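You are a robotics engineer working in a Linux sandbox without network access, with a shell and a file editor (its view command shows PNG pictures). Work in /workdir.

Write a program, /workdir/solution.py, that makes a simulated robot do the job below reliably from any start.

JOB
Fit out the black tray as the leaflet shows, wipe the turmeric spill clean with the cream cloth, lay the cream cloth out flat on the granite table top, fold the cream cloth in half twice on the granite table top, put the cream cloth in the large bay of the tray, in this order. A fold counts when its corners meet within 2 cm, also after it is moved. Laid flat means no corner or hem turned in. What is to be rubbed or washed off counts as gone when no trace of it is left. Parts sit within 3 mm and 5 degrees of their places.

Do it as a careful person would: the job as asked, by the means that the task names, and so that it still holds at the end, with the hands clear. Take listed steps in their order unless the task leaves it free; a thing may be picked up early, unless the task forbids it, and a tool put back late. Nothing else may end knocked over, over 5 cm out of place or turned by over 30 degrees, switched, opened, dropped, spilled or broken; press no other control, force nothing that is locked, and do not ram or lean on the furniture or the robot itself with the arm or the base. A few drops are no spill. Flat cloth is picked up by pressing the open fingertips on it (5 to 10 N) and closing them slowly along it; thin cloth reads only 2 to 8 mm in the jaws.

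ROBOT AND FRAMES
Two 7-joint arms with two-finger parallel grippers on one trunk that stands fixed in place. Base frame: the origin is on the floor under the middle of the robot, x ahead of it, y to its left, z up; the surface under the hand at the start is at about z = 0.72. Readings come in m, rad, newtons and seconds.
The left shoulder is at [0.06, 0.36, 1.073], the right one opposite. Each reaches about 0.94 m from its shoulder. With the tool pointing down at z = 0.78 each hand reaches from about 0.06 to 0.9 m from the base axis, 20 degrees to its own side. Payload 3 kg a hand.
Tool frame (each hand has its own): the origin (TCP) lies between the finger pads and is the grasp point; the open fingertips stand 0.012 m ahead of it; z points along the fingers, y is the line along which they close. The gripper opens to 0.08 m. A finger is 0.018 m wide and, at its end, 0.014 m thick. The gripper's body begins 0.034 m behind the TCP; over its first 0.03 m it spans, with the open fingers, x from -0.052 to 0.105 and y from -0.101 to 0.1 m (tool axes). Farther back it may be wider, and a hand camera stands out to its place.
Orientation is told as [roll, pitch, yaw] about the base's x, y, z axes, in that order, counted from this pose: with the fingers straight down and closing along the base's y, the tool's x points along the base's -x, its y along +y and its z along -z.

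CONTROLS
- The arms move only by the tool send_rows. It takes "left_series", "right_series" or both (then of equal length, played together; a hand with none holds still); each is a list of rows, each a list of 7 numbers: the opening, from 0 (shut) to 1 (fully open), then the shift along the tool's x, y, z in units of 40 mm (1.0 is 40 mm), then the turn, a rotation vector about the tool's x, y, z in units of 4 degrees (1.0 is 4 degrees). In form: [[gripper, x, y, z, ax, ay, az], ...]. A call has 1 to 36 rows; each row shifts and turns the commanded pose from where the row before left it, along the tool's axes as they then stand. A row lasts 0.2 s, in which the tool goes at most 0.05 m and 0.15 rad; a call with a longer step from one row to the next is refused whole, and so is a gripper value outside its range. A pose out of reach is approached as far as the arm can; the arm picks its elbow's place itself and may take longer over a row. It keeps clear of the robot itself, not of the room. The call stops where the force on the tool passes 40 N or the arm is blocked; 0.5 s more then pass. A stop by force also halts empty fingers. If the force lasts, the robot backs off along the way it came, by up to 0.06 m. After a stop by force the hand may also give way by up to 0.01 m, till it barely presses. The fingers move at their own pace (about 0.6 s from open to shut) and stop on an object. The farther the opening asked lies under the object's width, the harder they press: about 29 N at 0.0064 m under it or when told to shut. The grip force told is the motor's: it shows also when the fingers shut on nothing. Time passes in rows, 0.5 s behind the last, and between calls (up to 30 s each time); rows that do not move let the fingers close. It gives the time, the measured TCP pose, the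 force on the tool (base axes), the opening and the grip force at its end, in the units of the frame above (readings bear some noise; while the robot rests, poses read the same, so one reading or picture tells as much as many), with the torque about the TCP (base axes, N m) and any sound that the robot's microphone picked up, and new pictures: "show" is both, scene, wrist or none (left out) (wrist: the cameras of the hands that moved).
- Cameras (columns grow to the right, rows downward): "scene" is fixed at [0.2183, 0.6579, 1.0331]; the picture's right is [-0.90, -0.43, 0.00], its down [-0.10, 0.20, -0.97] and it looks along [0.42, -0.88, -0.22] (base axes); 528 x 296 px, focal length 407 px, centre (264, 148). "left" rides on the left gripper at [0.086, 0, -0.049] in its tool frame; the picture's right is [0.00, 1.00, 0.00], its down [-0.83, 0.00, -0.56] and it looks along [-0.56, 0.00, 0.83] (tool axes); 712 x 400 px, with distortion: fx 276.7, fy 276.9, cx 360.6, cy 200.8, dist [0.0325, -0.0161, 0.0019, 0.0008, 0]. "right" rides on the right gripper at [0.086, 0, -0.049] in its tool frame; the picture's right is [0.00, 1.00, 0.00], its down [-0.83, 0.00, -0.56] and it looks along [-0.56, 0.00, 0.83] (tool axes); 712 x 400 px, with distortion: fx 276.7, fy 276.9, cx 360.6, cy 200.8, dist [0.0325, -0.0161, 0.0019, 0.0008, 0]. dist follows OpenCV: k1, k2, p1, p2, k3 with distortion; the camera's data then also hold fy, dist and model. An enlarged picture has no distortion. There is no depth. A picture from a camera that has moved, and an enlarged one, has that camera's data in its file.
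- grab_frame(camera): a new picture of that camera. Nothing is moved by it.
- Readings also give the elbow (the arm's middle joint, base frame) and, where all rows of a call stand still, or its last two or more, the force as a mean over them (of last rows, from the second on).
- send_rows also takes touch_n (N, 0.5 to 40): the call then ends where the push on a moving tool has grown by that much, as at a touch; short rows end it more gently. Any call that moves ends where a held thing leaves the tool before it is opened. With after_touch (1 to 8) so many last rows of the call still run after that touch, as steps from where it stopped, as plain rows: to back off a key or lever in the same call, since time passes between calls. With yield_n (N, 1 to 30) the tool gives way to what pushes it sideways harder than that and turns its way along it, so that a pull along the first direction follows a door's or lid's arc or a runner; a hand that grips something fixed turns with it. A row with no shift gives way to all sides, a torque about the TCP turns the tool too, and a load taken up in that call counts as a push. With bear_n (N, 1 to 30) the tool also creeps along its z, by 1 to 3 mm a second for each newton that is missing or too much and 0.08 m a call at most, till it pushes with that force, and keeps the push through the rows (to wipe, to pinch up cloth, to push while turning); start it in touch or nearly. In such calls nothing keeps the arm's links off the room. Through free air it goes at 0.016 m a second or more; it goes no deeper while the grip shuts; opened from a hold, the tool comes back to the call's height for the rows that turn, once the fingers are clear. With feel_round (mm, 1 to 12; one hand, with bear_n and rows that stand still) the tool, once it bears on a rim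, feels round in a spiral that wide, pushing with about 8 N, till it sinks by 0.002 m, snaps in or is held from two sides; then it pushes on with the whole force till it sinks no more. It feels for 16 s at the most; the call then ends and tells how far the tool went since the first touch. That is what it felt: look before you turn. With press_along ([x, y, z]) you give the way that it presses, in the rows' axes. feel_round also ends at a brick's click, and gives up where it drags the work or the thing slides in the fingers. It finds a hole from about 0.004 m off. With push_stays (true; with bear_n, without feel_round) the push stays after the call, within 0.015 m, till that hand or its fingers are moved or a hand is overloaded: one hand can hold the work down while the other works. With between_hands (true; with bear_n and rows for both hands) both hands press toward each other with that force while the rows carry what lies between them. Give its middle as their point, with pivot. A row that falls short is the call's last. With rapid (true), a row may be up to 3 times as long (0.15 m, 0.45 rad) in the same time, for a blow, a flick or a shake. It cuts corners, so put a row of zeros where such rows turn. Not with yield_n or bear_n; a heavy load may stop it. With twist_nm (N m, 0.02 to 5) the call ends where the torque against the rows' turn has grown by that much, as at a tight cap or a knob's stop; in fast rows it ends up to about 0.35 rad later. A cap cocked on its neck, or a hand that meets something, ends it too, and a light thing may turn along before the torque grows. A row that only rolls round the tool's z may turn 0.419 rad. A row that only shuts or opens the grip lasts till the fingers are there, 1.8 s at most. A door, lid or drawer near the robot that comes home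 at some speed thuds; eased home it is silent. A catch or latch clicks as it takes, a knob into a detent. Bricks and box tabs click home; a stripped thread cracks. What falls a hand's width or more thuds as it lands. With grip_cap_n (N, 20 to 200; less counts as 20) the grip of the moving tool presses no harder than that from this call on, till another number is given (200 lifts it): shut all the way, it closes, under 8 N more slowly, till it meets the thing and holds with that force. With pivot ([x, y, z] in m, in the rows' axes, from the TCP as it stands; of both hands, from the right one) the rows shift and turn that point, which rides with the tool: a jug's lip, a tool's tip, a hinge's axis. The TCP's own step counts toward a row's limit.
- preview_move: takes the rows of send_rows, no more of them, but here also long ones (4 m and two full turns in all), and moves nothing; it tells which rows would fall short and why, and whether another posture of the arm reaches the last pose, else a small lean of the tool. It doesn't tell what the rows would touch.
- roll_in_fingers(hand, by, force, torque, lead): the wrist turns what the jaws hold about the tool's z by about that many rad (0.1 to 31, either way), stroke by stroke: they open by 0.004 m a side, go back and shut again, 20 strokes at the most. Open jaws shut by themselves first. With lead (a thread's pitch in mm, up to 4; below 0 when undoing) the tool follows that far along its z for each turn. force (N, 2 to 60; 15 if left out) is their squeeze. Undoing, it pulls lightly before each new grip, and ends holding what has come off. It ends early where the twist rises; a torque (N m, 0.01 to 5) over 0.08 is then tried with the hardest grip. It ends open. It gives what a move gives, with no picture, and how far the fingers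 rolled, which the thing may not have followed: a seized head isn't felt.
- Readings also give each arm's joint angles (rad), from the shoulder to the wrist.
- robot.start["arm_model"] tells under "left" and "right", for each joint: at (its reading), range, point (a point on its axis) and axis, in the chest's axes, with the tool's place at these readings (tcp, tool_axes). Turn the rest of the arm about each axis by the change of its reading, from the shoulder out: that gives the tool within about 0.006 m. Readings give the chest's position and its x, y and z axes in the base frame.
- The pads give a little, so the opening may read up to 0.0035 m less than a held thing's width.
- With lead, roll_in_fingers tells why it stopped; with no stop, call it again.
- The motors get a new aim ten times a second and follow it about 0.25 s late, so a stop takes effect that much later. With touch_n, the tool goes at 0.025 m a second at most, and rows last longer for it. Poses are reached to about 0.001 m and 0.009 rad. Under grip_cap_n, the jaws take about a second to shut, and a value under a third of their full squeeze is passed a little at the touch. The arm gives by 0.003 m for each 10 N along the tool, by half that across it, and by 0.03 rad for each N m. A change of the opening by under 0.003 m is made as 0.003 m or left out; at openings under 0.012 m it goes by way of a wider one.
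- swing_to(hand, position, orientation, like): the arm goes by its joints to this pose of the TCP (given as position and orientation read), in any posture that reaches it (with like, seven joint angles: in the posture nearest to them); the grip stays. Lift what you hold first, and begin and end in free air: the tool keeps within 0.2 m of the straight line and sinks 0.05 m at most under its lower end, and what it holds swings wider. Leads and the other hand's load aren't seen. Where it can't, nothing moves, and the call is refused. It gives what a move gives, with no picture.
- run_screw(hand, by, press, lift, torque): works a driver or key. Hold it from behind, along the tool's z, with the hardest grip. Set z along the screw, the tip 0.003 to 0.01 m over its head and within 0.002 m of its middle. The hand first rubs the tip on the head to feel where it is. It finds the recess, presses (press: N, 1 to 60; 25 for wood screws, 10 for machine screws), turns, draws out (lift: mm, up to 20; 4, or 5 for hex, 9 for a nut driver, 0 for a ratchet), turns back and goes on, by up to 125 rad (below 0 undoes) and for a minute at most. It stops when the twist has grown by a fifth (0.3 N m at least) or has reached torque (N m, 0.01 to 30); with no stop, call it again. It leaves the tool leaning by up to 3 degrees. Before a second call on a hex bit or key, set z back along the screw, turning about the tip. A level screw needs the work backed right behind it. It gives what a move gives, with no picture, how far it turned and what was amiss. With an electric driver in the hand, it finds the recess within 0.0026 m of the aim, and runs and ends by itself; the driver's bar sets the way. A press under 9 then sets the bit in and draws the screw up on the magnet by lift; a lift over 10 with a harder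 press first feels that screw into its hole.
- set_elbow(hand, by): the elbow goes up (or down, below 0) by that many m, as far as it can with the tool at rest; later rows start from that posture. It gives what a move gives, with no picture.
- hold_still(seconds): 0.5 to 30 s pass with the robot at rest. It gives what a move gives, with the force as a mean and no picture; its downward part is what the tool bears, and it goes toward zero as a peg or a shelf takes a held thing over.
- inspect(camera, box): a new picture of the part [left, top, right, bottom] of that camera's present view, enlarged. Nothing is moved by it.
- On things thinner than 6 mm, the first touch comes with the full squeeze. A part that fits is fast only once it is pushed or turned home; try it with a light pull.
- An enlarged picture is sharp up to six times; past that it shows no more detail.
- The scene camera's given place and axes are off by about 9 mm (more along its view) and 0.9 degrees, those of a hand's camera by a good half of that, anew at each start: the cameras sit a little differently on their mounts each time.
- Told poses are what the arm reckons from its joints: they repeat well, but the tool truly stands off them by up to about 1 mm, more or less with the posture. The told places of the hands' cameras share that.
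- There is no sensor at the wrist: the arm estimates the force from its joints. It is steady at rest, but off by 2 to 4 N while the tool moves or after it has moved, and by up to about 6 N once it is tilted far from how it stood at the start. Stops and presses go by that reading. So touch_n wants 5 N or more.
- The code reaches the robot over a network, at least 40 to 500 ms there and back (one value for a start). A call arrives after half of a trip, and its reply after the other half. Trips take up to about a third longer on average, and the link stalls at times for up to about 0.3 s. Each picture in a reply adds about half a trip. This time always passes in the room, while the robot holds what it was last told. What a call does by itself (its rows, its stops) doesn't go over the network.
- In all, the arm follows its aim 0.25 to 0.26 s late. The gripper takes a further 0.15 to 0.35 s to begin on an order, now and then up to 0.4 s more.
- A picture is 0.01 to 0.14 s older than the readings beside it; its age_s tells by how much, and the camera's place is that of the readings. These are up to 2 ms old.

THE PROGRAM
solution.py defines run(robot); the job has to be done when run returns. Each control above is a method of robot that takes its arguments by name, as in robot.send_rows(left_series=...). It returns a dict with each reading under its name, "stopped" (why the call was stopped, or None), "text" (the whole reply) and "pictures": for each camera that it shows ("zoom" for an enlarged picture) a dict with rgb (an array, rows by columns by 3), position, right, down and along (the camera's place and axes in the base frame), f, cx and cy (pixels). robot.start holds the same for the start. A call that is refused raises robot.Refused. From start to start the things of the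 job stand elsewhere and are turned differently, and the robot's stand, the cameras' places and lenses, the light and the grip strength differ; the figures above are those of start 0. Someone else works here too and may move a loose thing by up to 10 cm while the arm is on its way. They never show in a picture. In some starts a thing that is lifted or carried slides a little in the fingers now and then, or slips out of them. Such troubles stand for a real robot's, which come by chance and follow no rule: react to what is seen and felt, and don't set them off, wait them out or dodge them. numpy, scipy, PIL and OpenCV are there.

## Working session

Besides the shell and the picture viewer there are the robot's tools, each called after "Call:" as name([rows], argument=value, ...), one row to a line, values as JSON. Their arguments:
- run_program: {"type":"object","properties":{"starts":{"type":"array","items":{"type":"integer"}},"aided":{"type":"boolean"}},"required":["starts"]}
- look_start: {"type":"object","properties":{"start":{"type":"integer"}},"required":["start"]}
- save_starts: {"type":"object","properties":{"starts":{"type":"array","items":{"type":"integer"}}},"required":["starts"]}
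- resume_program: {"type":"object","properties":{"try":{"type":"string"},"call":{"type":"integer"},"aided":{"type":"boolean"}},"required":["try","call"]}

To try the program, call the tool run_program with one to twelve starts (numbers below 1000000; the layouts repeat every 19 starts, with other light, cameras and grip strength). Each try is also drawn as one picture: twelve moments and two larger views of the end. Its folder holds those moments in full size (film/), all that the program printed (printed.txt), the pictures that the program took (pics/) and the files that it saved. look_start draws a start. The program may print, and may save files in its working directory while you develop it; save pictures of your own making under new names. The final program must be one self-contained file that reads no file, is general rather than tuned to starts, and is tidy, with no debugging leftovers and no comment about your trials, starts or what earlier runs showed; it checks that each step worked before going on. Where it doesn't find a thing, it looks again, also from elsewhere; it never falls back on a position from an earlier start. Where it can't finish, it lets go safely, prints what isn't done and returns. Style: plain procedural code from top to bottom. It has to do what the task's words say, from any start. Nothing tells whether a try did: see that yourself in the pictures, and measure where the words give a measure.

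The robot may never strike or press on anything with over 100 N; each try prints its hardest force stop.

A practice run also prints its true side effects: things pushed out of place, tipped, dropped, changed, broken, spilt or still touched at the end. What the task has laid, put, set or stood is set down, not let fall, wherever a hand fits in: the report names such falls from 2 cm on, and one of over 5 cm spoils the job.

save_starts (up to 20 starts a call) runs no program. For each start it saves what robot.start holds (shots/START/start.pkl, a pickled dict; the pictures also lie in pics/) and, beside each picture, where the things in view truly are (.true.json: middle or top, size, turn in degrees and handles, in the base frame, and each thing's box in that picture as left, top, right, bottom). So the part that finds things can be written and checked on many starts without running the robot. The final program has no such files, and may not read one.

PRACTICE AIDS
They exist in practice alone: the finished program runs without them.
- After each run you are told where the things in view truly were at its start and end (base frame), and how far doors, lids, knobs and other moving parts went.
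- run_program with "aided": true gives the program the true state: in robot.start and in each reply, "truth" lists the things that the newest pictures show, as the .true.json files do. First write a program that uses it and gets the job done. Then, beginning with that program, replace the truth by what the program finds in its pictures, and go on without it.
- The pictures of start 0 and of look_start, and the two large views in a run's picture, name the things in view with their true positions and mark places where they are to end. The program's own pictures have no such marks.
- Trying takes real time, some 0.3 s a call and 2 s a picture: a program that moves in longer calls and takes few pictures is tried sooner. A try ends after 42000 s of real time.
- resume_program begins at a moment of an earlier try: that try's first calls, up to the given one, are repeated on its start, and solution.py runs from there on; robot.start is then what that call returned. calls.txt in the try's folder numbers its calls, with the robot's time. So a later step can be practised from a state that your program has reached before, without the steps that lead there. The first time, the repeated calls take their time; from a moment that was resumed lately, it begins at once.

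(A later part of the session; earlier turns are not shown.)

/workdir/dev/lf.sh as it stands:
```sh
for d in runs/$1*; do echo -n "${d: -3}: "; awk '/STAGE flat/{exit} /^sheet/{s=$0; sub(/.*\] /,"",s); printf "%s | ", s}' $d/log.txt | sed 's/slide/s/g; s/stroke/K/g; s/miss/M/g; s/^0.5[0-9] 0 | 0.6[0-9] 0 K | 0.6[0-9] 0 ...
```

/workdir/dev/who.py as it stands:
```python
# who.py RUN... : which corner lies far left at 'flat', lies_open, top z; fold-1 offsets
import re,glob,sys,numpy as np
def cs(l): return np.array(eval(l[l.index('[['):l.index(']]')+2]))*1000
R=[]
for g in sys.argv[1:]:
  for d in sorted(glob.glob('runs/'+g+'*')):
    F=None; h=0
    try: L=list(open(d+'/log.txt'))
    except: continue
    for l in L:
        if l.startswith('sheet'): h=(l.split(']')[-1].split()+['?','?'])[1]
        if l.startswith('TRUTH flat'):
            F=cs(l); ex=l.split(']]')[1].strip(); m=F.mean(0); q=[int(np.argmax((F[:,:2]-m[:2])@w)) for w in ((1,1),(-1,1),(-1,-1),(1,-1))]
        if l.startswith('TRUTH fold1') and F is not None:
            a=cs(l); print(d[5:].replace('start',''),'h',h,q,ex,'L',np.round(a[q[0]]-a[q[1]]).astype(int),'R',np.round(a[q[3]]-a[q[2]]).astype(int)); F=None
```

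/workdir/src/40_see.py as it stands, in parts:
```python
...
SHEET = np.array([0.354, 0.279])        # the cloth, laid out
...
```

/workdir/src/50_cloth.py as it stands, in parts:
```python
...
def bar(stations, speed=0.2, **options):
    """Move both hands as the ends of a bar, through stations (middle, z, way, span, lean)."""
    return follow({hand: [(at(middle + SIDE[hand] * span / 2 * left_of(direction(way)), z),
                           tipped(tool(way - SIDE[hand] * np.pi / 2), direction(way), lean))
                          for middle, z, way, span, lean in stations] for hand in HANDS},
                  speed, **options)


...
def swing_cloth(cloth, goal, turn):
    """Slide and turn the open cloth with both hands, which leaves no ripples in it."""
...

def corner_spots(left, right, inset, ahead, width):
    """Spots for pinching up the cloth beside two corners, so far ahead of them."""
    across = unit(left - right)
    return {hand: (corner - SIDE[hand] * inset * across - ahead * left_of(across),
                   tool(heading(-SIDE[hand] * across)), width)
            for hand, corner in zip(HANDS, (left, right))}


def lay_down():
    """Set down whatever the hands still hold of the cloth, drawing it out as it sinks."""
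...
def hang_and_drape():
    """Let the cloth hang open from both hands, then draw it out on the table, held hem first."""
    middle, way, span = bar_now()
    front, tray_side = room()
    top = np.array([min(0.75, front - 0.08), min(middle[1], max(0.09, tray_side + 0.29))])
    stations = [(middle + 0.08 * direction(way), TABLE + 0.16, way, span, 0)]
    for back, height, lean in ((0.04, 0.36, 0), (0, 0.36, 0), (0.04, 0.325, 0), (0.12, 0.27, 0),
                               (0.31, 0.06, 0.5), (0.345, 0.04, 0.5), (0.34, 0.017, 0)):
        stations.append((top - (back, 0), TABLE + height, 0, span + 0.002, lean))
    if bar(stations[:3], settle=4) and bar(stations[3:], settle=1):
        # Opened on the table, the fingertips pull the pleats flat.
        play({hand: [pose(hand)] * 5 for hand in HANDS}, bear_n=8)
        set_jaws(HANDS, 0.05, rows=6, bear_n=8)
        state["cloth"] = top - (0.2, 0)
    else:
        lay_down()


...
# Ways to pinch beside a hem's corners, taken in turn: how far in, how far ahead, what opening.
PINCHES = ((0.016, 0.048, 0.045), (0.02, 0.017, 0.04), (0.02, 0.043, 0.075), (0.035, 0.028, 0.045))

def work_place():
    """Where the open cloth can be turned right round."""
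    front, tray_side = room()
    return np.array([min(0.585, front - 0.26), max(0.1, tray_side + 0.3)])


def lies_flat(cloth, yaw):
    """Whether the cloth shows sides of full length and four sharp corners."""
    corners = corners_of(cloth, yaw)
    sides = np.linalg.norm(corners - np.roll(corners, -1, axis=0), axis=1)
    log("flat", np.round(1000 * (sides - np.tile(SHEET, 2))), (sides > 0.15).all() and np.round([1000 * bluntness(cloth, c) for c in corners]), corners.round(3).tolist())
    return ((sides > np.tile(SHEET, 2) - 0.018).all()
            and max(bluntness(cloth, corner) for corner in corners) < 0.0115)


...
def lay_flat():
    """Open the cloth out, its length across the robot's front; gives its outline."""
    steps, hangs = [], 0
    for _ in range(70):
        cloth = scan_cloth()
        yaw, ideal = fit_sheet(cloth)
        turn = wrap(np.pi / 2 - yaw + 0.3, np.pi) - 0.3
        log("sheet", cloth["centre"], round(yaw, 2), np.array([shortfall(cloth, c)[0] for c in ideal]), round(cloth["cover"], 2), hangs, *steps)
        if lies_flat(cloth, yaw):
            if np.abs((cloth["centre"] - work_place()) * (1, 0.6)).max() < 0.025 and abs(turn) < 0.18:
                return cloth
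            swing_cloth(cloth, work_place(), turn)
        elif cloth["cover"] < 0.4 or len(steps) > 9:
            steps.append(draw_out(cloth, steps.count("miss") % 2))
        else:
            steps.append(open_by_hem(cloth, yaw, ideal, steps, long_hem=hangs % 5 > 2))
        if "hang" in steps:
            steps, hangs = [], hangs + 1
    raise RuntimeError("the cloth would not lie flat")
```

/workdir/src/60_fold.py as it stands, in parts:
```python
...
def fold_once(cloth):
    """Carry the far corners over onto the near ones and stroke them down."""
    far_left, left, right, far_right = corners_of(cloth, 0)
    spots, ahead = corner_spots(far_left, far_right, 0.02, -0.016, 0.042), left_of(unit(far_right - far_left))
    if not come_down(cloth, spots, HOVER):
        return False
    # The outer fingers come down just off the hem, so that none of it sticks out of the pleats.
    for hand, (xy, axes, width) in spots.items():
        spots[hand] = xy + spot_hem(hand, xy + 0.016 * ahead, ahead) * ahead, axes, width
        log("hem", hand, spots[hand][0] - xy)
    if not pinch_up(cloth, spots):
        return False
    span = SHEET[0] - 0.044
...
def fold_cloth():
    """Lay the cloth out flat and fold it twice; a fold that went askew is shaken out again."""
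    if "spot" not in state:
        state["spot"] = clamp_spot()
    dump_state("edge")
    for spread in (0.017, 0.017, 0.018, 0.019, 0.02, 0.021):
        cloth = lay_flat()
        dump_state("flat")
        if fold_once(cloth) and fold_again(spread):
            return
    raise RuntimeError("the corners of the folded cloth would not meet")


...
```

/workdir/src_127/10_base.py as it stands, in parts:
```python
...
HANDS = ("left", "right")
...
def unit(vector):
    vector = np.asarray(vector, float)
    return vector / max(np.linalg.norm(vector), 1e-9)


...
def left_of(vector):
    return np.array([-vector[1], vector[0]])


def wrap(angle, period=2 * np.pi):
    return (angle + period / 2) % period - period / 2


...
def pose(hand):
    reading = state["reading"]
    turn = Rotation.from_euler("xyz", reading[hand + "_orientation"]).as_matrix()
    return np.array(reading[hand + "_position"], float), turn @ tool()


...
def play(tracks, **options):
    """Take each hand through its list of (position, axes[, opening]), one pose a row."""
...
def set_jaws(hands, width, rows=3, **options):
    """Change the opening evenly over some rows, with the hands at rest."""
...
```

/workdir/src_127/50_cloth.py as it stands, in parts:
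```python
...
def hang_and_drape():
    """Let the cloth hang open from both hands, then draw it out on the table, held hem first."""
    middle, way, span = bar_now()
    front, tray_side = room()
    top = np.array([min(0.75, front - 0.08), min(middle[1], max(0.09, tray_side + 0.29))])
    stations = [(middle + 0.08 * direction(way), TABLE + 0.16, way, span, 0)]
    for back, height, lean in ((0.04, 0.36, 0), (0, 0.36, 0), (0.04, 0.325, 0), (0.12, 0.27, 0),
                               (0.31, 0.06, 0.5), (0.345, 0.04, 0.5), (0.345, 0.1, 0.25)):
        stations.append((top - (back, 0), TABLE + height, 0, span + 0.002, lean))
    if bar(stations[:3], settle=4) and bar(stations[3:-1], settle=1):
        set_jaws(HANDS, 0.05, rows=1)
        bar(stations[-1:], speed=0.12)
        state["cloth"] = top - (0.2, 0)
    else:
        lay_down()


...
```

```bash
cd /workdir; sed -i "s/h=l.split(']')\[-1\].split()\[1\]/h=(l.split(']')[-1].split()+['?','?'])[1]/" dev/who.py; python3 dev/who.py 08 09 10 11 12 > /tmp/who.txt; grep -c . /tmp/who.txt; grep -v '\[0, 1, 2, 3\]' /tmp/who.txt | head -50
```

```text
125
083_445 h ? [2, 3, 0, 1] 1.0 0.731 L [-7  1  8] R [ 8  1 13]
093_471 h ? [3, 2, 1, 0] 1.0 0.73 L [ 3 -5 14] R [ 4 -3 11]
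094_490 h ? [1, 0, 3, 2] 0.99 0.736 L [ 27 -33   6] R [-6  3 10]
099_492 h 1 [3, 2, 1, 0] 1.0 0.731 L [52 -5  7] R [11 -1  6]
099_492 h 8 [2, 3, 0, 1] 0.99 0.738 L [-10 -22  10] R [28 -5  3]
099_492 h 1 [3, 2, 1, 0] 1.0 0.732 L [-2 -4  9] R [-53   4  -4]
099_492 h 5 [1, 0, 3, 2] 1.0 0.732 L [10 -7 10] R [ 3 -3 13]
099_493 h 1 [3, 2, 1, 0] 1.0 0.731 L [13 -3  2] R [-9  5 10]
099_494 h 1 [1, 0, 3, 2] 0.99 0.728 L [ 2 -6  8] R [ 2 -2 12]
099_496 h 3 [1, 0, 3, 2] 1.0 0.728 L [ 7 -4  7] R [-15  10   0]
099_497 h 11 [1, 0, 3, 2] 1.0 0.732 L [30 -3  6] R [3 2 3]
099_497 h 18 [2, 3, 0, 1] 0.98 0.732 L [60 19  3] R [ 3 22  4]
099_497 h 2 [1, 0, 3, 2] 0.99 0.73 L [11 -5  2] R [2 0 1]
099_498 h 3 [1, 0, 3, 2] 1.0 0.736 L [11  3 13] R [-5  1  4]
099_499 h 3 [2, 3, 0, 1] 1.0 0.729 L [5 0 3] R [ 8 11  2]
099_499 h 3 [1, 0, 3, 2] 1.0 0.734 L [3 2 8] R [52 -3 -1]
099_500 h 8 [3, 2, 1, 0] 0.99 0.733 L [29 -2  3] R [  2 -19   4]
099_500 h 1 [2, 3, 0, 1] 0.99 0.735 L [-11   9   1] R [-10  28   2]
099_500 h 2 [3, 2, 1, 0] 0.99 0.731 L [17 -8 -1] R [-3  1  6]
099_502 h 1 [3, 2, 1, 0] 1.0 0.732 L [ 16 -12   2] R [ 2 18 14]
099_503 h 18 [1, 0, 3, 2] 0.99 0.737 L [13 -9 18] R [-10   4   3]
128_470 h 1 [2, 3, 0, 1] 1.0 0.729 L [ 4 -3 11] R [ 3 -2  9]
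128_475 h 1 [2, 3, 0, 1] 1.0 0.728 L [ 4  1 10] R [-2  4 11]
128_477 h 1 [2, 3, 0, 1] 1.0 0.728 L [12 -1 11] R [1 0 9]
128_482 h 1 [2, 3, 0, 1] 0.99 0.732 L [8 0 8] R [ 0 -1  9]
128_491 h 1 [2, 3, 0, 1] 1.0 0.729 L [ 3 -3 11] R [ 4 -5  9]
128_492 h 1 [2, 3, 0, 1] 1.0 0.728 L [ 5  0 11] R [ 0  2 10]
128_493 h 1 [2, 3, 0, 1] 1.0 0.727 L [5 0 9] R [ 2 -3 11]
128_494 h 1 [2, 3, 0, 1] 1.0 0.729 L [ 8  3 21] R [29 13  7]
128_495 h 1 [2, 3, 0, 1] 0.99 0.729 L [10 -2 10] R [ 3  1 10]
129_471 h 2 [2, 3, 0, 1] 1.0 0.729 L [ 0 -1  8] R [7 4 9]
129_498 h 2 [2, 3, 0, 1] 0.98 0.732 L [ 1  1 11] R [6 1 9]
```

```bash
cd /workdir; cp -r src src_129; cat dev/sub.py; python3 - <<'E'
import re
p='src/50_cloth.py'; s=open(p).read()
def rep(a,b):
    global s
    assert s.count(a)==1,a
    s=s.replace(a,b)
rep('''(0.31, 0.06, 0.5), (0.345, 0.04, 0.5), (0.34, 0.017, 0)):''','''(0.31, 0.06, 0.5), (0.345, 0.04, 0.5), (0.345, 0.1, 0.25)):''')
rep('''    if bar(stations[:3], settle=4) and bar(stations[3:], settle=1):
        # Opened on the table, the fingertips pull the pleats flat.
        play({hand: [pose(hand)] * 5 for hand in HANDS}, bear_n=8)
        set_jaws(HANDS, 0.05, rows=6, bear_n=8)
''','''    if bar(stations[:3], settle=4) and bar(stations[3:-1], settle=1):
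        set_jaws(HANDS, 0.05, rows=1)
        bar(stations[-1:], speed=0.12)
''')
rep('''def corner_spots(left, right, inset, ahead, width):
    """Spots for pinching up the cloth beside two corners, so far ahead of them."""''','''def corner_spots(left, right, inset, aheads, width):
    """Spots for pinching up the cloth beside two corners, so far ahead of each."""''')
rep('''            for hand, corner in zip(HANDS, (left, right))}


def lay_down''','''            for hand, corner, ahead in zip(HANDS, (left, right), aheads)}


def lay_down''')
rep('''PINCHES = ((0.016, 0.048, 0.045), (0.02, 0.017, 0.04), (0.02, 0.043, 0.075), (0.035, 0.028, 0.045))''',
'''# The right corner is carried in the first fold, so its pinch mark is kept away from the hem.
PINCHES = ((0.016, (0.028, 0.045), 0.045), (0.02, (0.017, 0.017), 0.04),
           (0.02, (0.043, 0.043), 0.075), (0.035, (0.028, 0.028), 0.045))''')
rep('''def lies_flat(cloth, yaw):
    """Whether the cloth shows sides of full length and four sharp corners."""''','''def lies_flat(cloth, yaw, slack):
    """Whether the cloth shows four sharp corners, and sides of full length but for some slack."""''')
rep('np.tile(SHEET, 2) - 0.018).all()','np.tile(SHEET, 2) - slack).all()')
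rep('''turn = wrap(np.pi / 2 - yaw + 0.3, np.pi) - 0.3''','''turn = wrap(np.pi / 2 - yaw - 0.3, np.pi) + 0.3''')
rep('''        if lies_flat(cloth, yaw):
            if np.abs((cloth["centre"] - work_place()) * (1, 0.6)).max() < 0.025 and abs(turn) < 0.18:
                return cloth
            swing_cloth(cloth, work_place(), turn)
''','''        # Ripples that are left from laying it down smooth out as the cloth is swung round.
        if lies_flat(cloth, yaw, 0.05 if not steps and abs(turn) > 1 else 0.018):
            if np.abs((cloth["centre"] - work_place()) * (1, 0.6)).max() < 0.025 and abs(turn) < 0.18:
                return cloth
            swing_cloth(cloth, work_place(), turn)
''')
open(p,'w').write(s)
p='src/60_fold.py'; s=open(p).read()
rep('''    spots, ahead = corner_spots(far_left, far_right, 0.02, -0.016, 0.042), left_of(unit(far_right - far_left))
''','''    spots = corner_spots(far_left, far_right, 0.02, (-0.016, -0.016), 0.042)
    ahead = left_of(unit(far_right - far_left))
''')
rep('(0.017, 0.017, 0.018, 0.019, 0.02, 0.021)','(0.02, 0.02, 0.02, 0.021, 0.021, 0.021)')
open(p,'w').write(s)
E
diff <(sed -n '/^def hang_and_drape/,/^# ----/p' src_127/50_cloth.py) <(sed -n '/^def hang_and_drape/,/^# ----/p' src/50_cloth.py); dev/build.sh
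```

```text
def sub(path,old,new):
    s=open(path).read()
    assert s.count(old)==1,(path,s.count(old),old[:60])
    open(path,'w').write(s.replace(old,new))
def redef(path,name,new):
    "replace a top-level function"
    import re
    s=open(path).read()
    m=re.search(r'^def %s\(.*?(?=^\S(?<!\)))'%name,s+'\nX',re.S|re.M)
    a=m.start(); m2=re.compile(r'\n\n\n(?=\S)|\n*\Z').search(s,a); 
    end=m2.start()
    new=new.strip('\n')
    s=s[:a]+new+s[end:] if new else s[:a]+s[m2.end():]
    open(path,'w').write(s.rstrip('\n')+'\n')
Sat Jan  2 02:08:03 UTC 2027
```

Call:
run_program(starts=[470,471,492,493,497,475,491,477,495,498,482,494], aided=true)

```text
start 470: the program ran to its end; ended at 520 s after 291 calls; force stops 0; side effects: none; picture: runs/130_start470/film.png
truly, at the start (base frame, m): yellow rack middle [0.742, -0.099, 0.734], turned -135.0 degrees; white soap tub middle [0.631, 0.007, 0.742], turned 142.0 degrees; green scourer middle [0.697, 0.139, 0.73], turned 46.0 degrees; cream cloth middle [0.621, 0.365, 0.725], its own corners [[0.616, 0.398, 0.725], [0.469, 0.225, 0.724], [0.544, 0.367, 0.722], [0.777, 0.502, 0.721]], 56% lying open; turmeric spill middle [0.59, 0.05, 0.72], turned -90.0 degrees; granite table top top [0.65, 0.05, 0.72], turned -90.0 degrees; large bay of the tray top [0.602, -0.285, 0.724], turned -90.0 degrees; black tray middle [0.645, -0.285, 0.733], turned -90.0 degrees
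truly, at the end (base frame, m): yellow rack middle [0.761, -0.25, 0.738], turned -90.0 degrees; white soap tub middle [0.762, -0.351, 0.746], turned 157.0 degrees; green scourer middle [0.762, -0.25, 0.762], turned -90.0 degrees; cream cloth middle [0.605, -0.293, 0.729], its own corners [[0.525, -0.363, 0.735], [0.525, -0.359, 0.727], [0.529, -0.363, 0.727], [0.532, -0.367, 0.726]], 26% lying open; granite table top top [0.65, 0.05, 0.72], turned -90.0 degrees; large bay of the tray top [0.603, -0.288, 0.724], turned -90.0 degrees; black tray middle [0.646, -0.288, 0.733], turned -90.0 degrees
The job is done.

start 471: the program ran to its end; ended at 526 s after 296 calls; force stops 0; side effects: none; picture: runs/130_start471/film.png
truly, at the start (base frame, m): yellow rack middle [0.791, -0.035, 0.734], turned 85.0 degrees; white soap tub middle [0.738, 0.125, 0.742], turned -113.0 degrees; green scourer middle [0.633, -0.111, 0.73], turned 153.0 degrees; cream cloth middle [0.634, 0.313, 0.725], its own corners [[0.633, 0.348, 0.725], [0.47, 0.189, 0.724], [0.558, 0.323, 0.722], [0.803, 0.436, 0.721]], 57% lying open; turmeric spill middle [0.59, -0.05, 0.72], turned -90.0 degrees; granite table top top [0.65, -0.05, 0.72], turned -90.0 degrees; large bay of the tray top [0.602, -0.385, 0.724], turned -90.0 degrees; black tray middle [0.645, -0.385, 0.733], turned -90.0 degrees
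truly, at the end (base frame, m): yellow rack middle [0.761, -0.35, 0.738], turned 91.0 degrees; white soap tub middle [0.761, -0.45, 0.746], turned -53.0 degrees; green scourer middle [0.762, -0.349, 0.762], turned 90.0 degrees; cream cloth middle [0.606, -0.386, 0.73], its own corners [[0.527, -0.448, 0.733], [0.518, -0.441, 0.728], [0.526, -0.463, 0.729], [0.531, -0.464, 0.725]], 27% lying open; granite table top top [0.65, -0.05, 0.72], turned -90.0 degrees; large bay of the tray top [0.603, -0.387, 0.724], turned -90.0 degrees; black tray middle [0.646, -0.387, 0.733], turned -90.0 degrees
The job is done.

start 492: the program ran to its end; ended at 491 s after 269 calls; force stops 0; side effects: none; picture: runs/130_start492/film.png
truly, at the start (base frame, m): yellow rack middle [0.64, -0.149, 0.734], turned -113.0 degrees; white soap tub middle [0.628, 0.026, 0.742], turned -90.0 degrees; green scourer middle [0.712, 0.002, 0.73], turned 104.0 degrees; cream cloth middle [0.606, 0.27, 0.725], its own corners [[0.609, 0.304, 0.725], [0.431, 0.162, 0.724], [0.531, 0.287, 0.722], [0.786, 0.375, 0.721]], 56% lying open; turmeric spill middle [0.59, -0.05, 0.72], turned -90.0 degrees; granite table top top [0.65, -0.05, 0.72], turned -90.0 degrees; large bay of the tray top [0.602, -0.385, 0.724], turned -90.0 degrees; black tray middle [0.645, -0.385, 0.733], turned -90.0 degrees; leaflet middle [0.895, -0.011, 0.853], turned -90.0 degrees
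truly, at the end (base frame, m): yellow rack middle [0.76, -0.352, 0.738], turned -90.0 degrees; white soap tub middle [0.76, -0.453, 0.746], turned -88.0 degrees; green scourer middle [0.761, -0.351, 0.762], turned 90.0 degrees; cream cloth middle [0.605, -0.391, 0.73], its own corners [[0.526, -0.458, 0.73], [0.526, -0.46, 0.728], [0.525, -0.459, 0.727], [0.53, -0.464, 0.726]], 26% lying open; granite table top top [0.65, -0.05, 0.72], turned -90.0 degrees; large bay of the tray top [0.602, -0.388, 0.724], turned -90.0 degrees; black tray middle [0.644, -0.388, 0.733], turned -90.0 degrees
The job is done.

start 493: the program ran to its end; ended at 562 s after 303 calls; force stops 0; side effects: none; picture: runs/130_start493/film.png
truly, at the start (base frame, m): yellow rack middle [0.69, -0.14, 0.734], turned -123.0 degrees; white soap tub middle [0.747, 0.043, 0.742], turned -96.0 degrees; green scourer middle [0.813, -0.139, 0.73], turned -1.0 degrees; cream cloth middle [0.659, 0.281, 0.725], its own corners [[0.667, 0.314, 0.725], [0.468, 0.203, 0.724], [0.588, 0.31, 0.722], [0.854, 0.356, 0.721]], 57% lying open; turmeric spill middle [0.64, -0.05, 0.72], turned -90.0 degrees; granite table top top [0.7, -0.05, 0.72], turned -90.0 degrees; large bay of the tray top [0.653, -0.385, 0.724], turned -90.0 degrees; black tray middle [0.695, -0.385, 0.733], turned -90.0 degrees
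truly, at the end (base frame, m): yellow rack middle [0.812, -0.35, 0.738], turned -91.0 degrees; white soap tub middle [0.81, -0.45, 0.746], turned -20.0 degrees; green scourer middle [0.813, -0.35, 0.762], turned 89.0 degrees; cream cloth middle [0.655, -0.386, 0.729], its own corners [[0.572, -0.454, 0.73], [0.573, -0.453, 0.728], [0.574, -0.452, 0.726], [0.578, -0.456, 0.726]], 27% lying open; granite table top top [0.7, -0.05, 0.72], turned -90.0 degrees; large bay of the tray top [0.653, -0.384, 0.724], turned -91.0 degrees; black tray middle [0.695, -0.384, 0.733], turned -91.0 degrees
The job is done.

start 497: the program ran to its end; ended at 499 s after 271 calls; force stops 0; side effects: none; picture: runs/130_start497/film.png
truly, at the start (base frame, m): yellow rack middle [0.659, -0.189, 0.734], turned -89.0 degrees; white soap tub middle [0.586, -0.081, 0.742], turned 144.0 degrees; green scourer middle [0.732, -0.041, 0.73], turned -5.0 degrees; cream cloth middle [0.632, 0.263, 0.725], its own corners [[0.646, 0.295, 0.725], [0.431, 0.216, 0.724], [0.567, 0.303, 0.722], [0.837, 0.307, 0.721]], 57% lying open; turmeric spill middle [0.64, -0.05, 0.72], turned -90.0 degrees; granite table top top [0.7, -0.05, 0.72], turned -90.0 degrees; large bay of the tray top [0.652, -0.385, 0.724], turned -90.0 degrees; black tray middle [0.695, -0.385, 0.733], turned -90.0 degrees
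truly, at the end (base frame, m): yellow rack middle [0.811, -0.35, 0.738], turned -90.0 degrees; white soap tub middle [0.811, -0.449, 0.746], turned 154.0 degrees; green scourer middle [0.812, -0.349, 0.762], turned 90.0 degrees; cream cloth middle [0.653, -0.39, 0.729], its own corners [[0.57, -0.452, 0.732], [0.568, -0.451, 0.728], [0.57, -0.457, 0.727], [0.576, -0.46, 0.725]], 26% lying open; granite table top top [0.7, -0.05, 0.72], turned -90.0 degrees; large bay of the tray top [0.653, -0.387, 0.724], turned -90.0 degrees; black tray middle [0.695, -0.386, 0.733], turned -90.0 degrees
The job is done.

start 475: the program ran to its end; ended at 503 s after 261 calls; force stops 1, the hardest at 40 N; side effects: none; picture: runs/130_start475/film.png
truly, at the start (base frame, m): yellow rack middle [0.742, -0.272, 0.734], turned -100.0 degrees; white soap tub middle [0.706, -0.069, 0.742], turned -57.0 degrees; green scourer middle [0.601, -0.287, 0.73], turned 88.0 degrees; cream cloth middle [0.582, 0.195, 0.725], its own corners [[0.594, 0.227, 0.725], [0.382, 0.143, 0.724], [0.515, 0.233, 0.722], [0.785, 0.244, 0.721]], 57% lying open; turmeric spill middle [0.59, -0.15, 0.72], turned -90.0 degrees; granite table top top [0.65, -0.15, 0.72], turned -90.0 degrees; large bay of the tray top [0.602, -0.485, 0.724], turned -90.0 degrees; black tray middle [0.645, -0.485, 0.733], turned -90.0 degrees
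truly, at the end (base frame, m): yellow rack middle [0.764, -0.449, 0.738], turned -90.0 degrees; white soap tub middle [0.765, -0.55, 0.746], turned -44.0 degrees; green scourer middle [0.765, -0.448, 0.762], turned 91.0 degrees; cream cloth middle [0.607, -0.494, 0.729], its own corners [[0.528, -0.563, 0.729], [0.529, -0.564, 0.728], [0.525, -0.561, 0.727], [0.532, -0.565, 0.725]], 27% lying open; granite table top top [0.65, -0.15, 0.72], turned -90.0 degrees; large bay of the tray top [0.606, -0.488, 0.724], turned -90.0 degrees; black tray middle [0.648, -0.487, 0.733], turned -90.0 degrees
The job is done.

start 491: the program ran to its end; ended at 526 s after 277 calls; force stops 1, the hardest at 48 N; side effects: none; picture: runs/130_start491/film.png
truly, at the start (base frame, m): yellow rack middle [0.682, -0.094, 0.734], turned -116.0 degrees; white soap tub middle [0.694, 0.186, 0.742], turned -79.0 degrees; green scourer middle [0.617, 0.11, 0.73], turned 97.0 degrees; cream cloth middle [0.634, 0.366, 0.725], its own corners [[0.636, 0.4, 0.725], [0.461, 0.253, 0.724], [0.559, 0.381, 0.722], [0.812, 0.476, 0.721]], 56% lying open; turmeric spill middle [0.59, 0.05, 0.72], turned -90.0 degrees; granite table top top [0.65, 0.05, 0.72], turned -90.0 degrees; large bay of the tray top [0.603, -0.285, 0.724], turned -90.0 degrees; black tray middle [0.645, -0.285, 0.733], turned -90.0 degrees
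truly, at the end (base frame, m): yellow rack middle [0.761, -0.249, 0.738], turned -90.0 degrees; white soap tub middle [0.761, -0.349, 0.746], turned -4.0 degrees; green scourer middle [0.763, -0.247, 0.762], turned 90.0 degrees; cream cloth middle [0.603, -0.289, 0.731], its own corners [[0.529, -0.361, 0.735], [0.527, -0.359, 0.727], [0.53, -0.365, 0.726], [0.535, -0.367, 0.725]], 26% lying open; granite table top top [0.65, 0.05, 0.72], turned -90.0 degrees; large bay of the tray top [0.603, -0.285, 0.724], turned -90.0 degrees; black tray middle [0.645, -0.285, 0.733], turned -90.0 degrees
The job is done.

start 477: the program ran to its end; ended at 596 s after 296 calls; force stops 0; side effects: none; picture: runs/130_start477/film.png
truly, at the start (base frame, m): yellow rack middle [0.761, 0.063, 0.734], turned 108.0 degrees; white soap tub middle [0.686, 0.175, 0.742], turned -104.0 degrees; green scourer middle [0.632, -0.002, 0.73], turned -79.0 degrees; cream cloth middle [0.642, 0.349, 0.725], its own corners [[0.645, 0.381, 0.724], [0.47, 0.236, 0.724], [0.566, 0.363, 0.722], [0.818, 0.461, 0.721]], 57% lying open; turmeric spill middle [0.59, 0.05, 0.72], turned -90.0 degrees; granite table top top [0.65, 0.05, 0.72], turned -90.0 degrees; large bay of the tray top [0.602, -0.285, 0.724], turned -90.0 degrees; black tray middle [0.645, -0.285, 0.733], turned -90.0 degrees
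truly, at the end (base frame, m): yellow rack middle [0.759, -0.252, 0.738], turned -91.0 degrees; white soap tub middle [0.758, -0.352, 0.746], turned -45.0 degrees; green scourer middle [0.759, -0.251, 0.762], turned -90.0 degrees; cream cloth middle [0.601, -0.293, 0.729], its own corners [[0.518, -0.357, 0.732], [0.518, -0.358, 0.727], [0.522, -0.364, 0.726], [0.528, -0.366, 0.725]], 25% lying open; granite table top top [0.65, 0.05, 0.72], turned -90.0 degrees; large bay of the tray top [0.6, -0.288, 0.724], turned -90.0 degrees; black tray middle [0.643, -0.288, 0.733], turned -90.0 degrees
The job is done.

start 495: the program ran to its end; ended at 537 s after 296 calls; force stops 0; side effects: none; picture: runs/130_start495/film.png
truly, at the start (base frame, m): yellow rack middle [0.654, -0.241, 0.734], turned 118.0 degrees; white soap tub middle [0.707, 0.032, 0.742], turned -92.0 degrees; green scourer middle [0.743, -0.107, 0.73], turned -44.0 degrees; cream cloth middle [0.601, 0.231, 0.725], its own corners [[0.607, 0.264, 0.725], [0.416, 0.141, 0.724], [0.528, 0.255, 0.722], [0.79, 0.32, 0.721]], 57% lying open; turmeric spill middle [0.59, -0.1, 0.72], turned -90.0 degrees; granite table top top [0.65, -0.1, 0.72], turned -90.0 degrees; large bay of the tray top [0.602, -0.435, 0.724], turned -90.0 degrees; black tray middle [0.645, -0.435, 0.733], turned -90.0 degrees
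truly, at the end (base frame, m): yellow rack middle [0.761, -0.398, 0.738], turned 90.0 degrees; white soap tub middle [0.76, -0.499, 0.746], turned -80.0 degrees; green scourer middle [0.762, -0.397, 0.762], turned -90.0 degrees; cream cloth middle [0.605, -0.439, 0.73], its own corners [[0.523, -0.502, 0.731], [0.522, -0.502, 0.727], [0.524, -0.509, 0.726], [0.53, -0.51, 0.725]], 27% lying open; granite table top top [0.65, -0.1, 0.72], turned -90.0 degrees; large bay of the tray top [0.602, -0.435, 0.724], turned -90.0 degrees; black tray middle [0.645, -0.435, 0.733], turned -90.0 degrees
The job is done.

start 498: the program ran to its end; ended at 478 s after 272 calls; force stops 0; side effects: none; picture: runs/130_start498/film.png
truly, at the start (base frame, m): yellow rack middle [0.673, -0.198, 0.734], turned -48.0 degrees; white soap tub middle [0.771, -0.067, 0.742], turned 74.0 degrees; green scourer middle [0.572, -0.03, 0.73], turned 109.0 degrees; cream cloth middle [0.604, 0.242, 0.725], its own corners [[0.595, 0.276, 0.725], [0.472, 0.083, 0.724], [0.528, 0.234, 0.722], [0.74, 0.4, 0.721]], 56% lying open; turmeric spill middle [0.59, -0.1, 0.72], turned -90.0 degrees; granite table top top [0.65, -0.1, 0.72], turned -90.0 degrees; large bay of the tray top [0.602, -0.435, 0.724], turned -90.0 degrees; black tray middle [0.645, -0.435, 0.733], turned -90.0 degrees
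truly, at the end (base frame, m): yellow rack middle [0.759, -0.402, 0.738], turned -90.0 degrees; white soap tub middle [0.759, -0.502, 0.746], turned 104.0 degrees; green scourer middle [0.758, -0.401, 0.762], turned 91.0 degrees; cream cloth middle [0.601, -0.444, 0.73], its own corners [[0.52, -0.512, 0.728], [0.526, -0.513, 0.727], [0.527, -0.511, 0.726], [0.537, -0.518, 0.725]], 25% lying open; granite table top top [0.65, -0.1, 0.72], turned -90.0 degrees; large bay of the tray top [0.601, -0.438, 0.724], turned -90.0 degrees; black tray middle [0.643, -0.438, 0.733], turned -90.0 degrees
The job is done.

start 482: the program ran to its end; ended at 519 s after 261 calls; force stops 0; side effects: none; picture: runs/130_start482/film.png
truly, at the start (base frame, m): yellow rack middle [0.624, -0.198, 0.734], turned 25.0 degrees; white soap tub middle [0.537, -0.059, 0.742], turned -44.0 degrees; green scourer middle [0.724, -0.085, 0.73], turned -25.0 degrees; cream cloth middle [0.584, 0.253, 0.725], its own corners [[0.577, 0.286, 0.725], [0.443, 0.102, 0.724], [0.507, 0.249, 0.722], [0.728, 0.404, 0.721]], 57% lying open; turmeric spill middle [0.59, -0.05, 0.72], turned -90.0 degrees; granite table top top [0.65, -0.05, 0.72], turned -90.0 degrees; large bay of the tray top [0.602, -0.385, 0.724], turned -90.0 degrees; black tray middle [0.645, -0.385, 0.733], turned -90.0 degrees
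truly, at the end (base frame, m): yellow rack middle [0.761, -0.346, 0.738], turned 91.0 degrees; white soap tub middle [0.761, -0.446, 0.746], turned -27.0 degrees; green scourer middle [0.761, -0.346, 0.762], turned -90.0 degrees; cream cloth middle [0.605, -0.389, 0.73], its own corners [[0.525, -0.457, 0.729], [0.527, -0.456, 0.727], [0.528, -0.458, 0.726], [0.535, -0.46, 0.725]], 27% lying open; granite table top top [0.65, -0.05, 0.72], turned -90.0 degrees; large bay of the tray top [0.602, -0.383, 0.724], turned -90.0 degrees; black tray middle [0.645, -0.383, 0.733], turned -90.0 degrees
The job is done.

start 494: the program ran to its end; ended at 577 s after 264 calls; force stops 0; side effects: none; picture: runs/130_start494/film.png
truly, at the start (base frame, m): yellow rack middle [0.742, -0.272, 0.734], turned -100.0 degrees; white soap tub middle [0.706, -0.069, 0.742], turned -57.0 degrees; green scourer middle [0.601, -0.287, 0.73], turned 88.0 degrees; cream cloth middle [0.582, 0.195, 0.725], its own corners [[0.594, 0.227, 0.725], [0.382, 0.143, 0.724], [0.515, 0.233, 0.722], [0.785, 0.244, 0.721]], 57% lying open; turmeric spill middle [0.59, -0.15, 0.72], turned -90.0 degrees; granite table top top [0.65, -0.15, 0.72], turned -90.0 degrees; large bay of the tray top [0.603, -0.485, 0.724], turned -90.0 degrees; black tray middle [0.645, -0.485, 0.733], turned -90.0 degrees
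truly, at the end (base frame, m): yellow rack middle [0.763, -0.45, 0.738], turned -90.0 degrees; white soap tub middle [0.764, -0.55, 0.746], turned -42.0 degrees; green scourer middle [0.764, -0.449, 0.762], turned 90.0 degrees; cream cloth middle [0.607, -0.495, 0.729], its own corners [[0.526, -0.563, 0.73], [0.528, -0.563, 0.727], [0.528, -0.562, 0.726], [0.534, -0.566, 0.725]], 26% lying open; granite table top top [0.65, -0.15, 0.72], turned -90.0 degrees; large bay of the tray top [0.604, -0.486, 0.724], turned -90.0 degrees; black tray middle [0.647, -0.486, 0.733], turned -90.0 degrees
The job is done.
```

```bash
cd /workdir; cp -r src src_130; python3 dev/k.py 130; bash dev/lf.sh 130; python3 dev/who.py 130; grep -h -A0 'force' runs/130_start475/log.txt runs/130_start491/log.txt | grep -v bear_n | cut -c1-330 | head
```

```text
470 | flat(6) | f1 -5,0,-7 -6,2,-9 | dr 1 | fold2 -6,1,1 -7,1,-2 -3,2,0 =7 | fold2 -6,1,1 -7,1,-2 -3,2,0 =7 | held w4.4 7,5,3 -1,6,-7 0,1,-2 =13 | in w4.4 1,-5,0 -3,6,12 -2,4,5 =17 | stowed 3,-4,-1 -4,0,8 -4,4,0 =12
471 | flat(5) | f1 -6,8,-7 6,6,-8 | dr 4 | fold2 0,3,2 10,4,0 15,-5,0 =17 | fold2 0,3,2 10,4,0 15,-5,0 =17 | held w4.5 3,1,16 -2,-10,0 -9,-14,3 =23 | in w4.2 38,0,-42 0,20,3 -2,10,-17 =62 | stowed 5,-1,-4 1,15,4 -8,22,-1 =27
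475 | flat(5) | f1 -3,2,-11 -4,2,-10 | dr 8 | fold2 -2,4,1 -10,9,-2 -9,7,0 =14 | fold2 -2,4,1 -10,9,-2 -9,7,0 =14 | held w4.5 4,3,10 6,9,-1 6,8,3 =13 | in w4.1 8,-7,-2 8,8,18 7,-1,5 =25 | stowed 7,-4,-2 3,-2,2 4,-3,1 =8
477 | flat(5) | f1 -3,0,-12 -3,2,-11 | dr 5 | fold2 -3,3,1 -1,1,-3 -2,1,-1 =5 | fold2 -3,3,1 -1,1,-3 -2,1,-1 =5 | held w4.2 6,2,7 -2,0,-16 -3,-1,-2 =24 | in w4.2 5,-3,-4 -4,14,6 -1,3,-2 =22 | stowed 6,-2,-1 -4,7,6 -4,6,1 =15
482 | flat(5) | f1 -3,0,-9 -4,2,-10 | dr 3 | fold2 -3,3,1 -4,2,-2 -3,2,0 =5 | fold2 -3,3,1 -4,2,-2 -3,2,0 =5 | held w4.5 5,3,3 1,3,-9 1,2,-1 =13 | in w4.2 39,1,-36 2,12,20 3,2,3 =68 | stowed 7,-2,-1 -3,1,3 -1,2,1 =11
491 | flat(5) | f1 -4,3,-9 -2,1,-10 | dr 4 | fold2 -2,2,1 -4,4,-2 -2,1,-1 =6 | fold2 -2,2,1 -4,4,-2 -2,1,-1 =6 | held w4.2 7,3,4 4,4,-11 1,2,-1 =15 | in w4.2 4,-6,-3 -2,17,19 0,3,0 =32 | stowed 5,-2,-1 -1,4,9 -3,6,1 =13
492 | flat(5) | f1 -2,3,-11 -5,4,-10 | dr 3 | fold2 -6,3,1 -4,7,-2 -4,4,0 =8 | fold2 -6,3,1 -4,7,-2 -4,4,0 =8 | held w4.3 7,6,5 3,3,-4 2,3,0 =10 | in w4.3 4,-5,1 3,13,16 4,0,4 =23 | stowed 5,-5,-1 1,1,3 1,-1,1 =8
493 | flat(5) | f1 -4,1,-11 -5,2,-9 | dr 2 | fold2 -6,3,1 -7,2,-2 -6,2,-1 =8 | fold2 -6,3,1 -7,2,-2 -6,2,-1 =8 | held w4.6 7,5,4 2,6,-11 0,3,-3 =16 | in w4.2 3,-3,2 9,0,7 1,-2,3 =11 | stowed 4,-4,0 -2,-2,4 -1,-1,2 =7
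494 | flat(5) | f1 -2,0,-9 -5,2,-2 | dr 2 | fold2 -7,3,1 -10,3,-4 -9,4,-1 =11 | fold2 -7,3,1 -10,3,-4 -9,4,-1 =11 | held w4.6 6,6,5 3,8,-9 3,5,2 =14 | in w4.2 3,-2,2 5,6,15 0,3,6 =17 | stowed 6,-4,-1 -2,-1,4 0,-1,1 =10
495 | flat(5) | f1 -4,5,-7 1,2,-10 | dr 3 | fold2 -2,5,1 -2,6,-2 1,1,-1 =7 | fold2 -2,5,1 -2,6,-2 1,1,-1 =7 | held w4.6 5,2,7 1,-1,-4 -2,-4,-1 =12 | in w4.3 32,-7,-34 3,9,8 0,5,-4 =53 | stowed 6,-1,-1 -1,7,5 -2,7,1 =12
497 | flat(5) | f1 -3,3,-9 -4,1,-11 | dr 3 | fold2 -6,3,1 -2,4,-2 -1,2,-1 =7 | fold2 -6,3,1 -2,4,-2 -1,2,-1 =7 | held w4.3 6,5,5 2,1,-3 2,0,-1 =10 | in w4.3 5,-6,-2 2,19,17 -1,14,10 =32 | stowed 6,-3,-2 0,5,5 -2,6,1 =12
498 | flat(5) | f1 -2,-5,-9 -11,-3,0 | dr 2 | fold2 -11,7,2 -9,0,-4 -9,6,1 =13 | fold2 -11,7,2 -9,0,-4 -9,6,1 =13 | held w4.6 8,11,5 -1,7,-10 4,5,0 =18 | in w4.3 29,-9,-21 -4,3,8 2,1,7 =46 | stowed 10,-7,-1 -7,-1,2 -1,-2,1 =18
470: .. | 0.95 1 | 0.97 1 | 0.97 1 | flat [-21.  -4.  -4.  -4.] [4. 2. 2. 3.] 
471: .. | 0.95 1 | 0.97 1 | flat [-12.  -3.  -9.  -9.] [-1. -3. -1.  5.] 
475: .. | 0.96 1 | 0.96 1 | flat [-11.  -5.  -9.  -8.] [ 2. -1. -1.  5.] 
477: .. | 0.96 1 | 0.97 1 | flat [ -7.  -5. -13.  -5.] [-1. -2.  0.  5.] 
482: .. | 0.96 1 | 0.97 1 | flat [-12.  -7.  -1.  -5.] [ 2. -1.  2.  4.] 
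491: .. | 0.95 1 | 0.96 1 | flat [ -8.  -3. -20.  -8.] [-2. -2. -2.  4.] 
492: .. | 0.95 1 | 0.96 1 | flat [-15.  -5.  -9.  -9.] [ 4.  2. -1.  7.] 
493: .. | 0.95 1 | 0.97 1 | flat [-19.  -4. -10.  -8.] [ 2. -1.  2.  6.] 
494: .. | 0.96 1 | 0.95 1 | flat [-8. -9. -7. -6.] [-2.  3.  1.  6.] 
495: .. | 0.95 1 | 0.96 1 | flat [-12.  -2. -10.  -8.] [-1. -2. -3.  4.] 
497: .. | 0.95 1 | 0.98 1 | flat [-23.  -5.  -3.  -8.] [ 0. -1. -2.  6.] 
498: .. | 0.96 1 | 0.97 1 | flat [-12.  -4.  -7.  -7.] [ 3.  1. -1.  7.] 
130_470 h 1 [2, 3, 0, 1] 1.0 0.728 L [ 6 -2  9] R [5 0 7]
130_471 h 1 [2, 3, 0, 1] 0.99 0.73 L [-6 -6  8] R [ 6 -8  7]
130_475 h 1 [2, 3, 0, 1] 1.0 0.728 L [ 4 -2 10] R [ 3 -2 11]
130_477 h 1 [2, 3, 0, 1] 1.0 0.728 L [ 3 -2 11] R [ 3  0 12]
130_482 h 1 [2, 3, 0, 1] 1.0 0.728 L [ 4 -2 10] R [3 0 9]
130_491 h 1 [2, 3, 0, 1] 1.0 0.729 L [ 2 -1 10] R [ 4 -3  9]
130_492 h 1 [2, 3, 0, 1] 1.0 0.728 L [ 5 -4 10] R [ 2 -3 11]
130_493 h 1 [2, 3, 0, 1] 1.0 0.729 L [ 5 -2  9] R [ 4 -1 11]
130_494 h 1 [2, 3, 0, 1] 0.99 0.729 L [ 5 -2  2] R [2 0 9]
130_495 h 1 [2, 3, 0, 1] 0.99 0.73 L [-1 -2 10] R [ 4 -5  7]
130_497 h 1 [2, 3, 0, 1] 1.0 0.726 L [ 4 -1 11] R [ 3 -3  9]
130_498 h 1 [2, 3, 0, 1] 0.98 0.728 L [11  3  0] R [2 5 9]
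  #22 49.8 send_ {'touch_n': 7} R [0.7609, -0.4491, 0.7632] [0.023, 0.0, 1.576] F[0.5, -0.2, 1.4] w0.0509 stopped in row 8 (right hand): the force on the tool changed by as much as was asked; the commanded pose now lies on the row's line, as far along as the tool got
--
  #25 69.6 send_  R [0.761, -0.4478, 0.7587] [0.012, -0.002, 1.571] F[-1.0, 0.2, 0.2] w0.056 stopped in row 1 (right hand): the force on the tool passed its limit at 40 N (the readings are from after the stop); the commanded pose is now the measured one stops so far: 1, the hardest at 40 N
--
  #46 101.8 send_ {'touch_n': 7} R [0.7635, -0.5482, 0.7868] [0.004, 0.002, 1.576] F[-1.5, -0.2, -0.3] w0.0508 stopped in row 6 (right hand): the force on the tool changed by as much as was asked; the commanded pose now lies on the row's line, as far along as the tool got stops so far: 1, the hardest at 40 N
--
```

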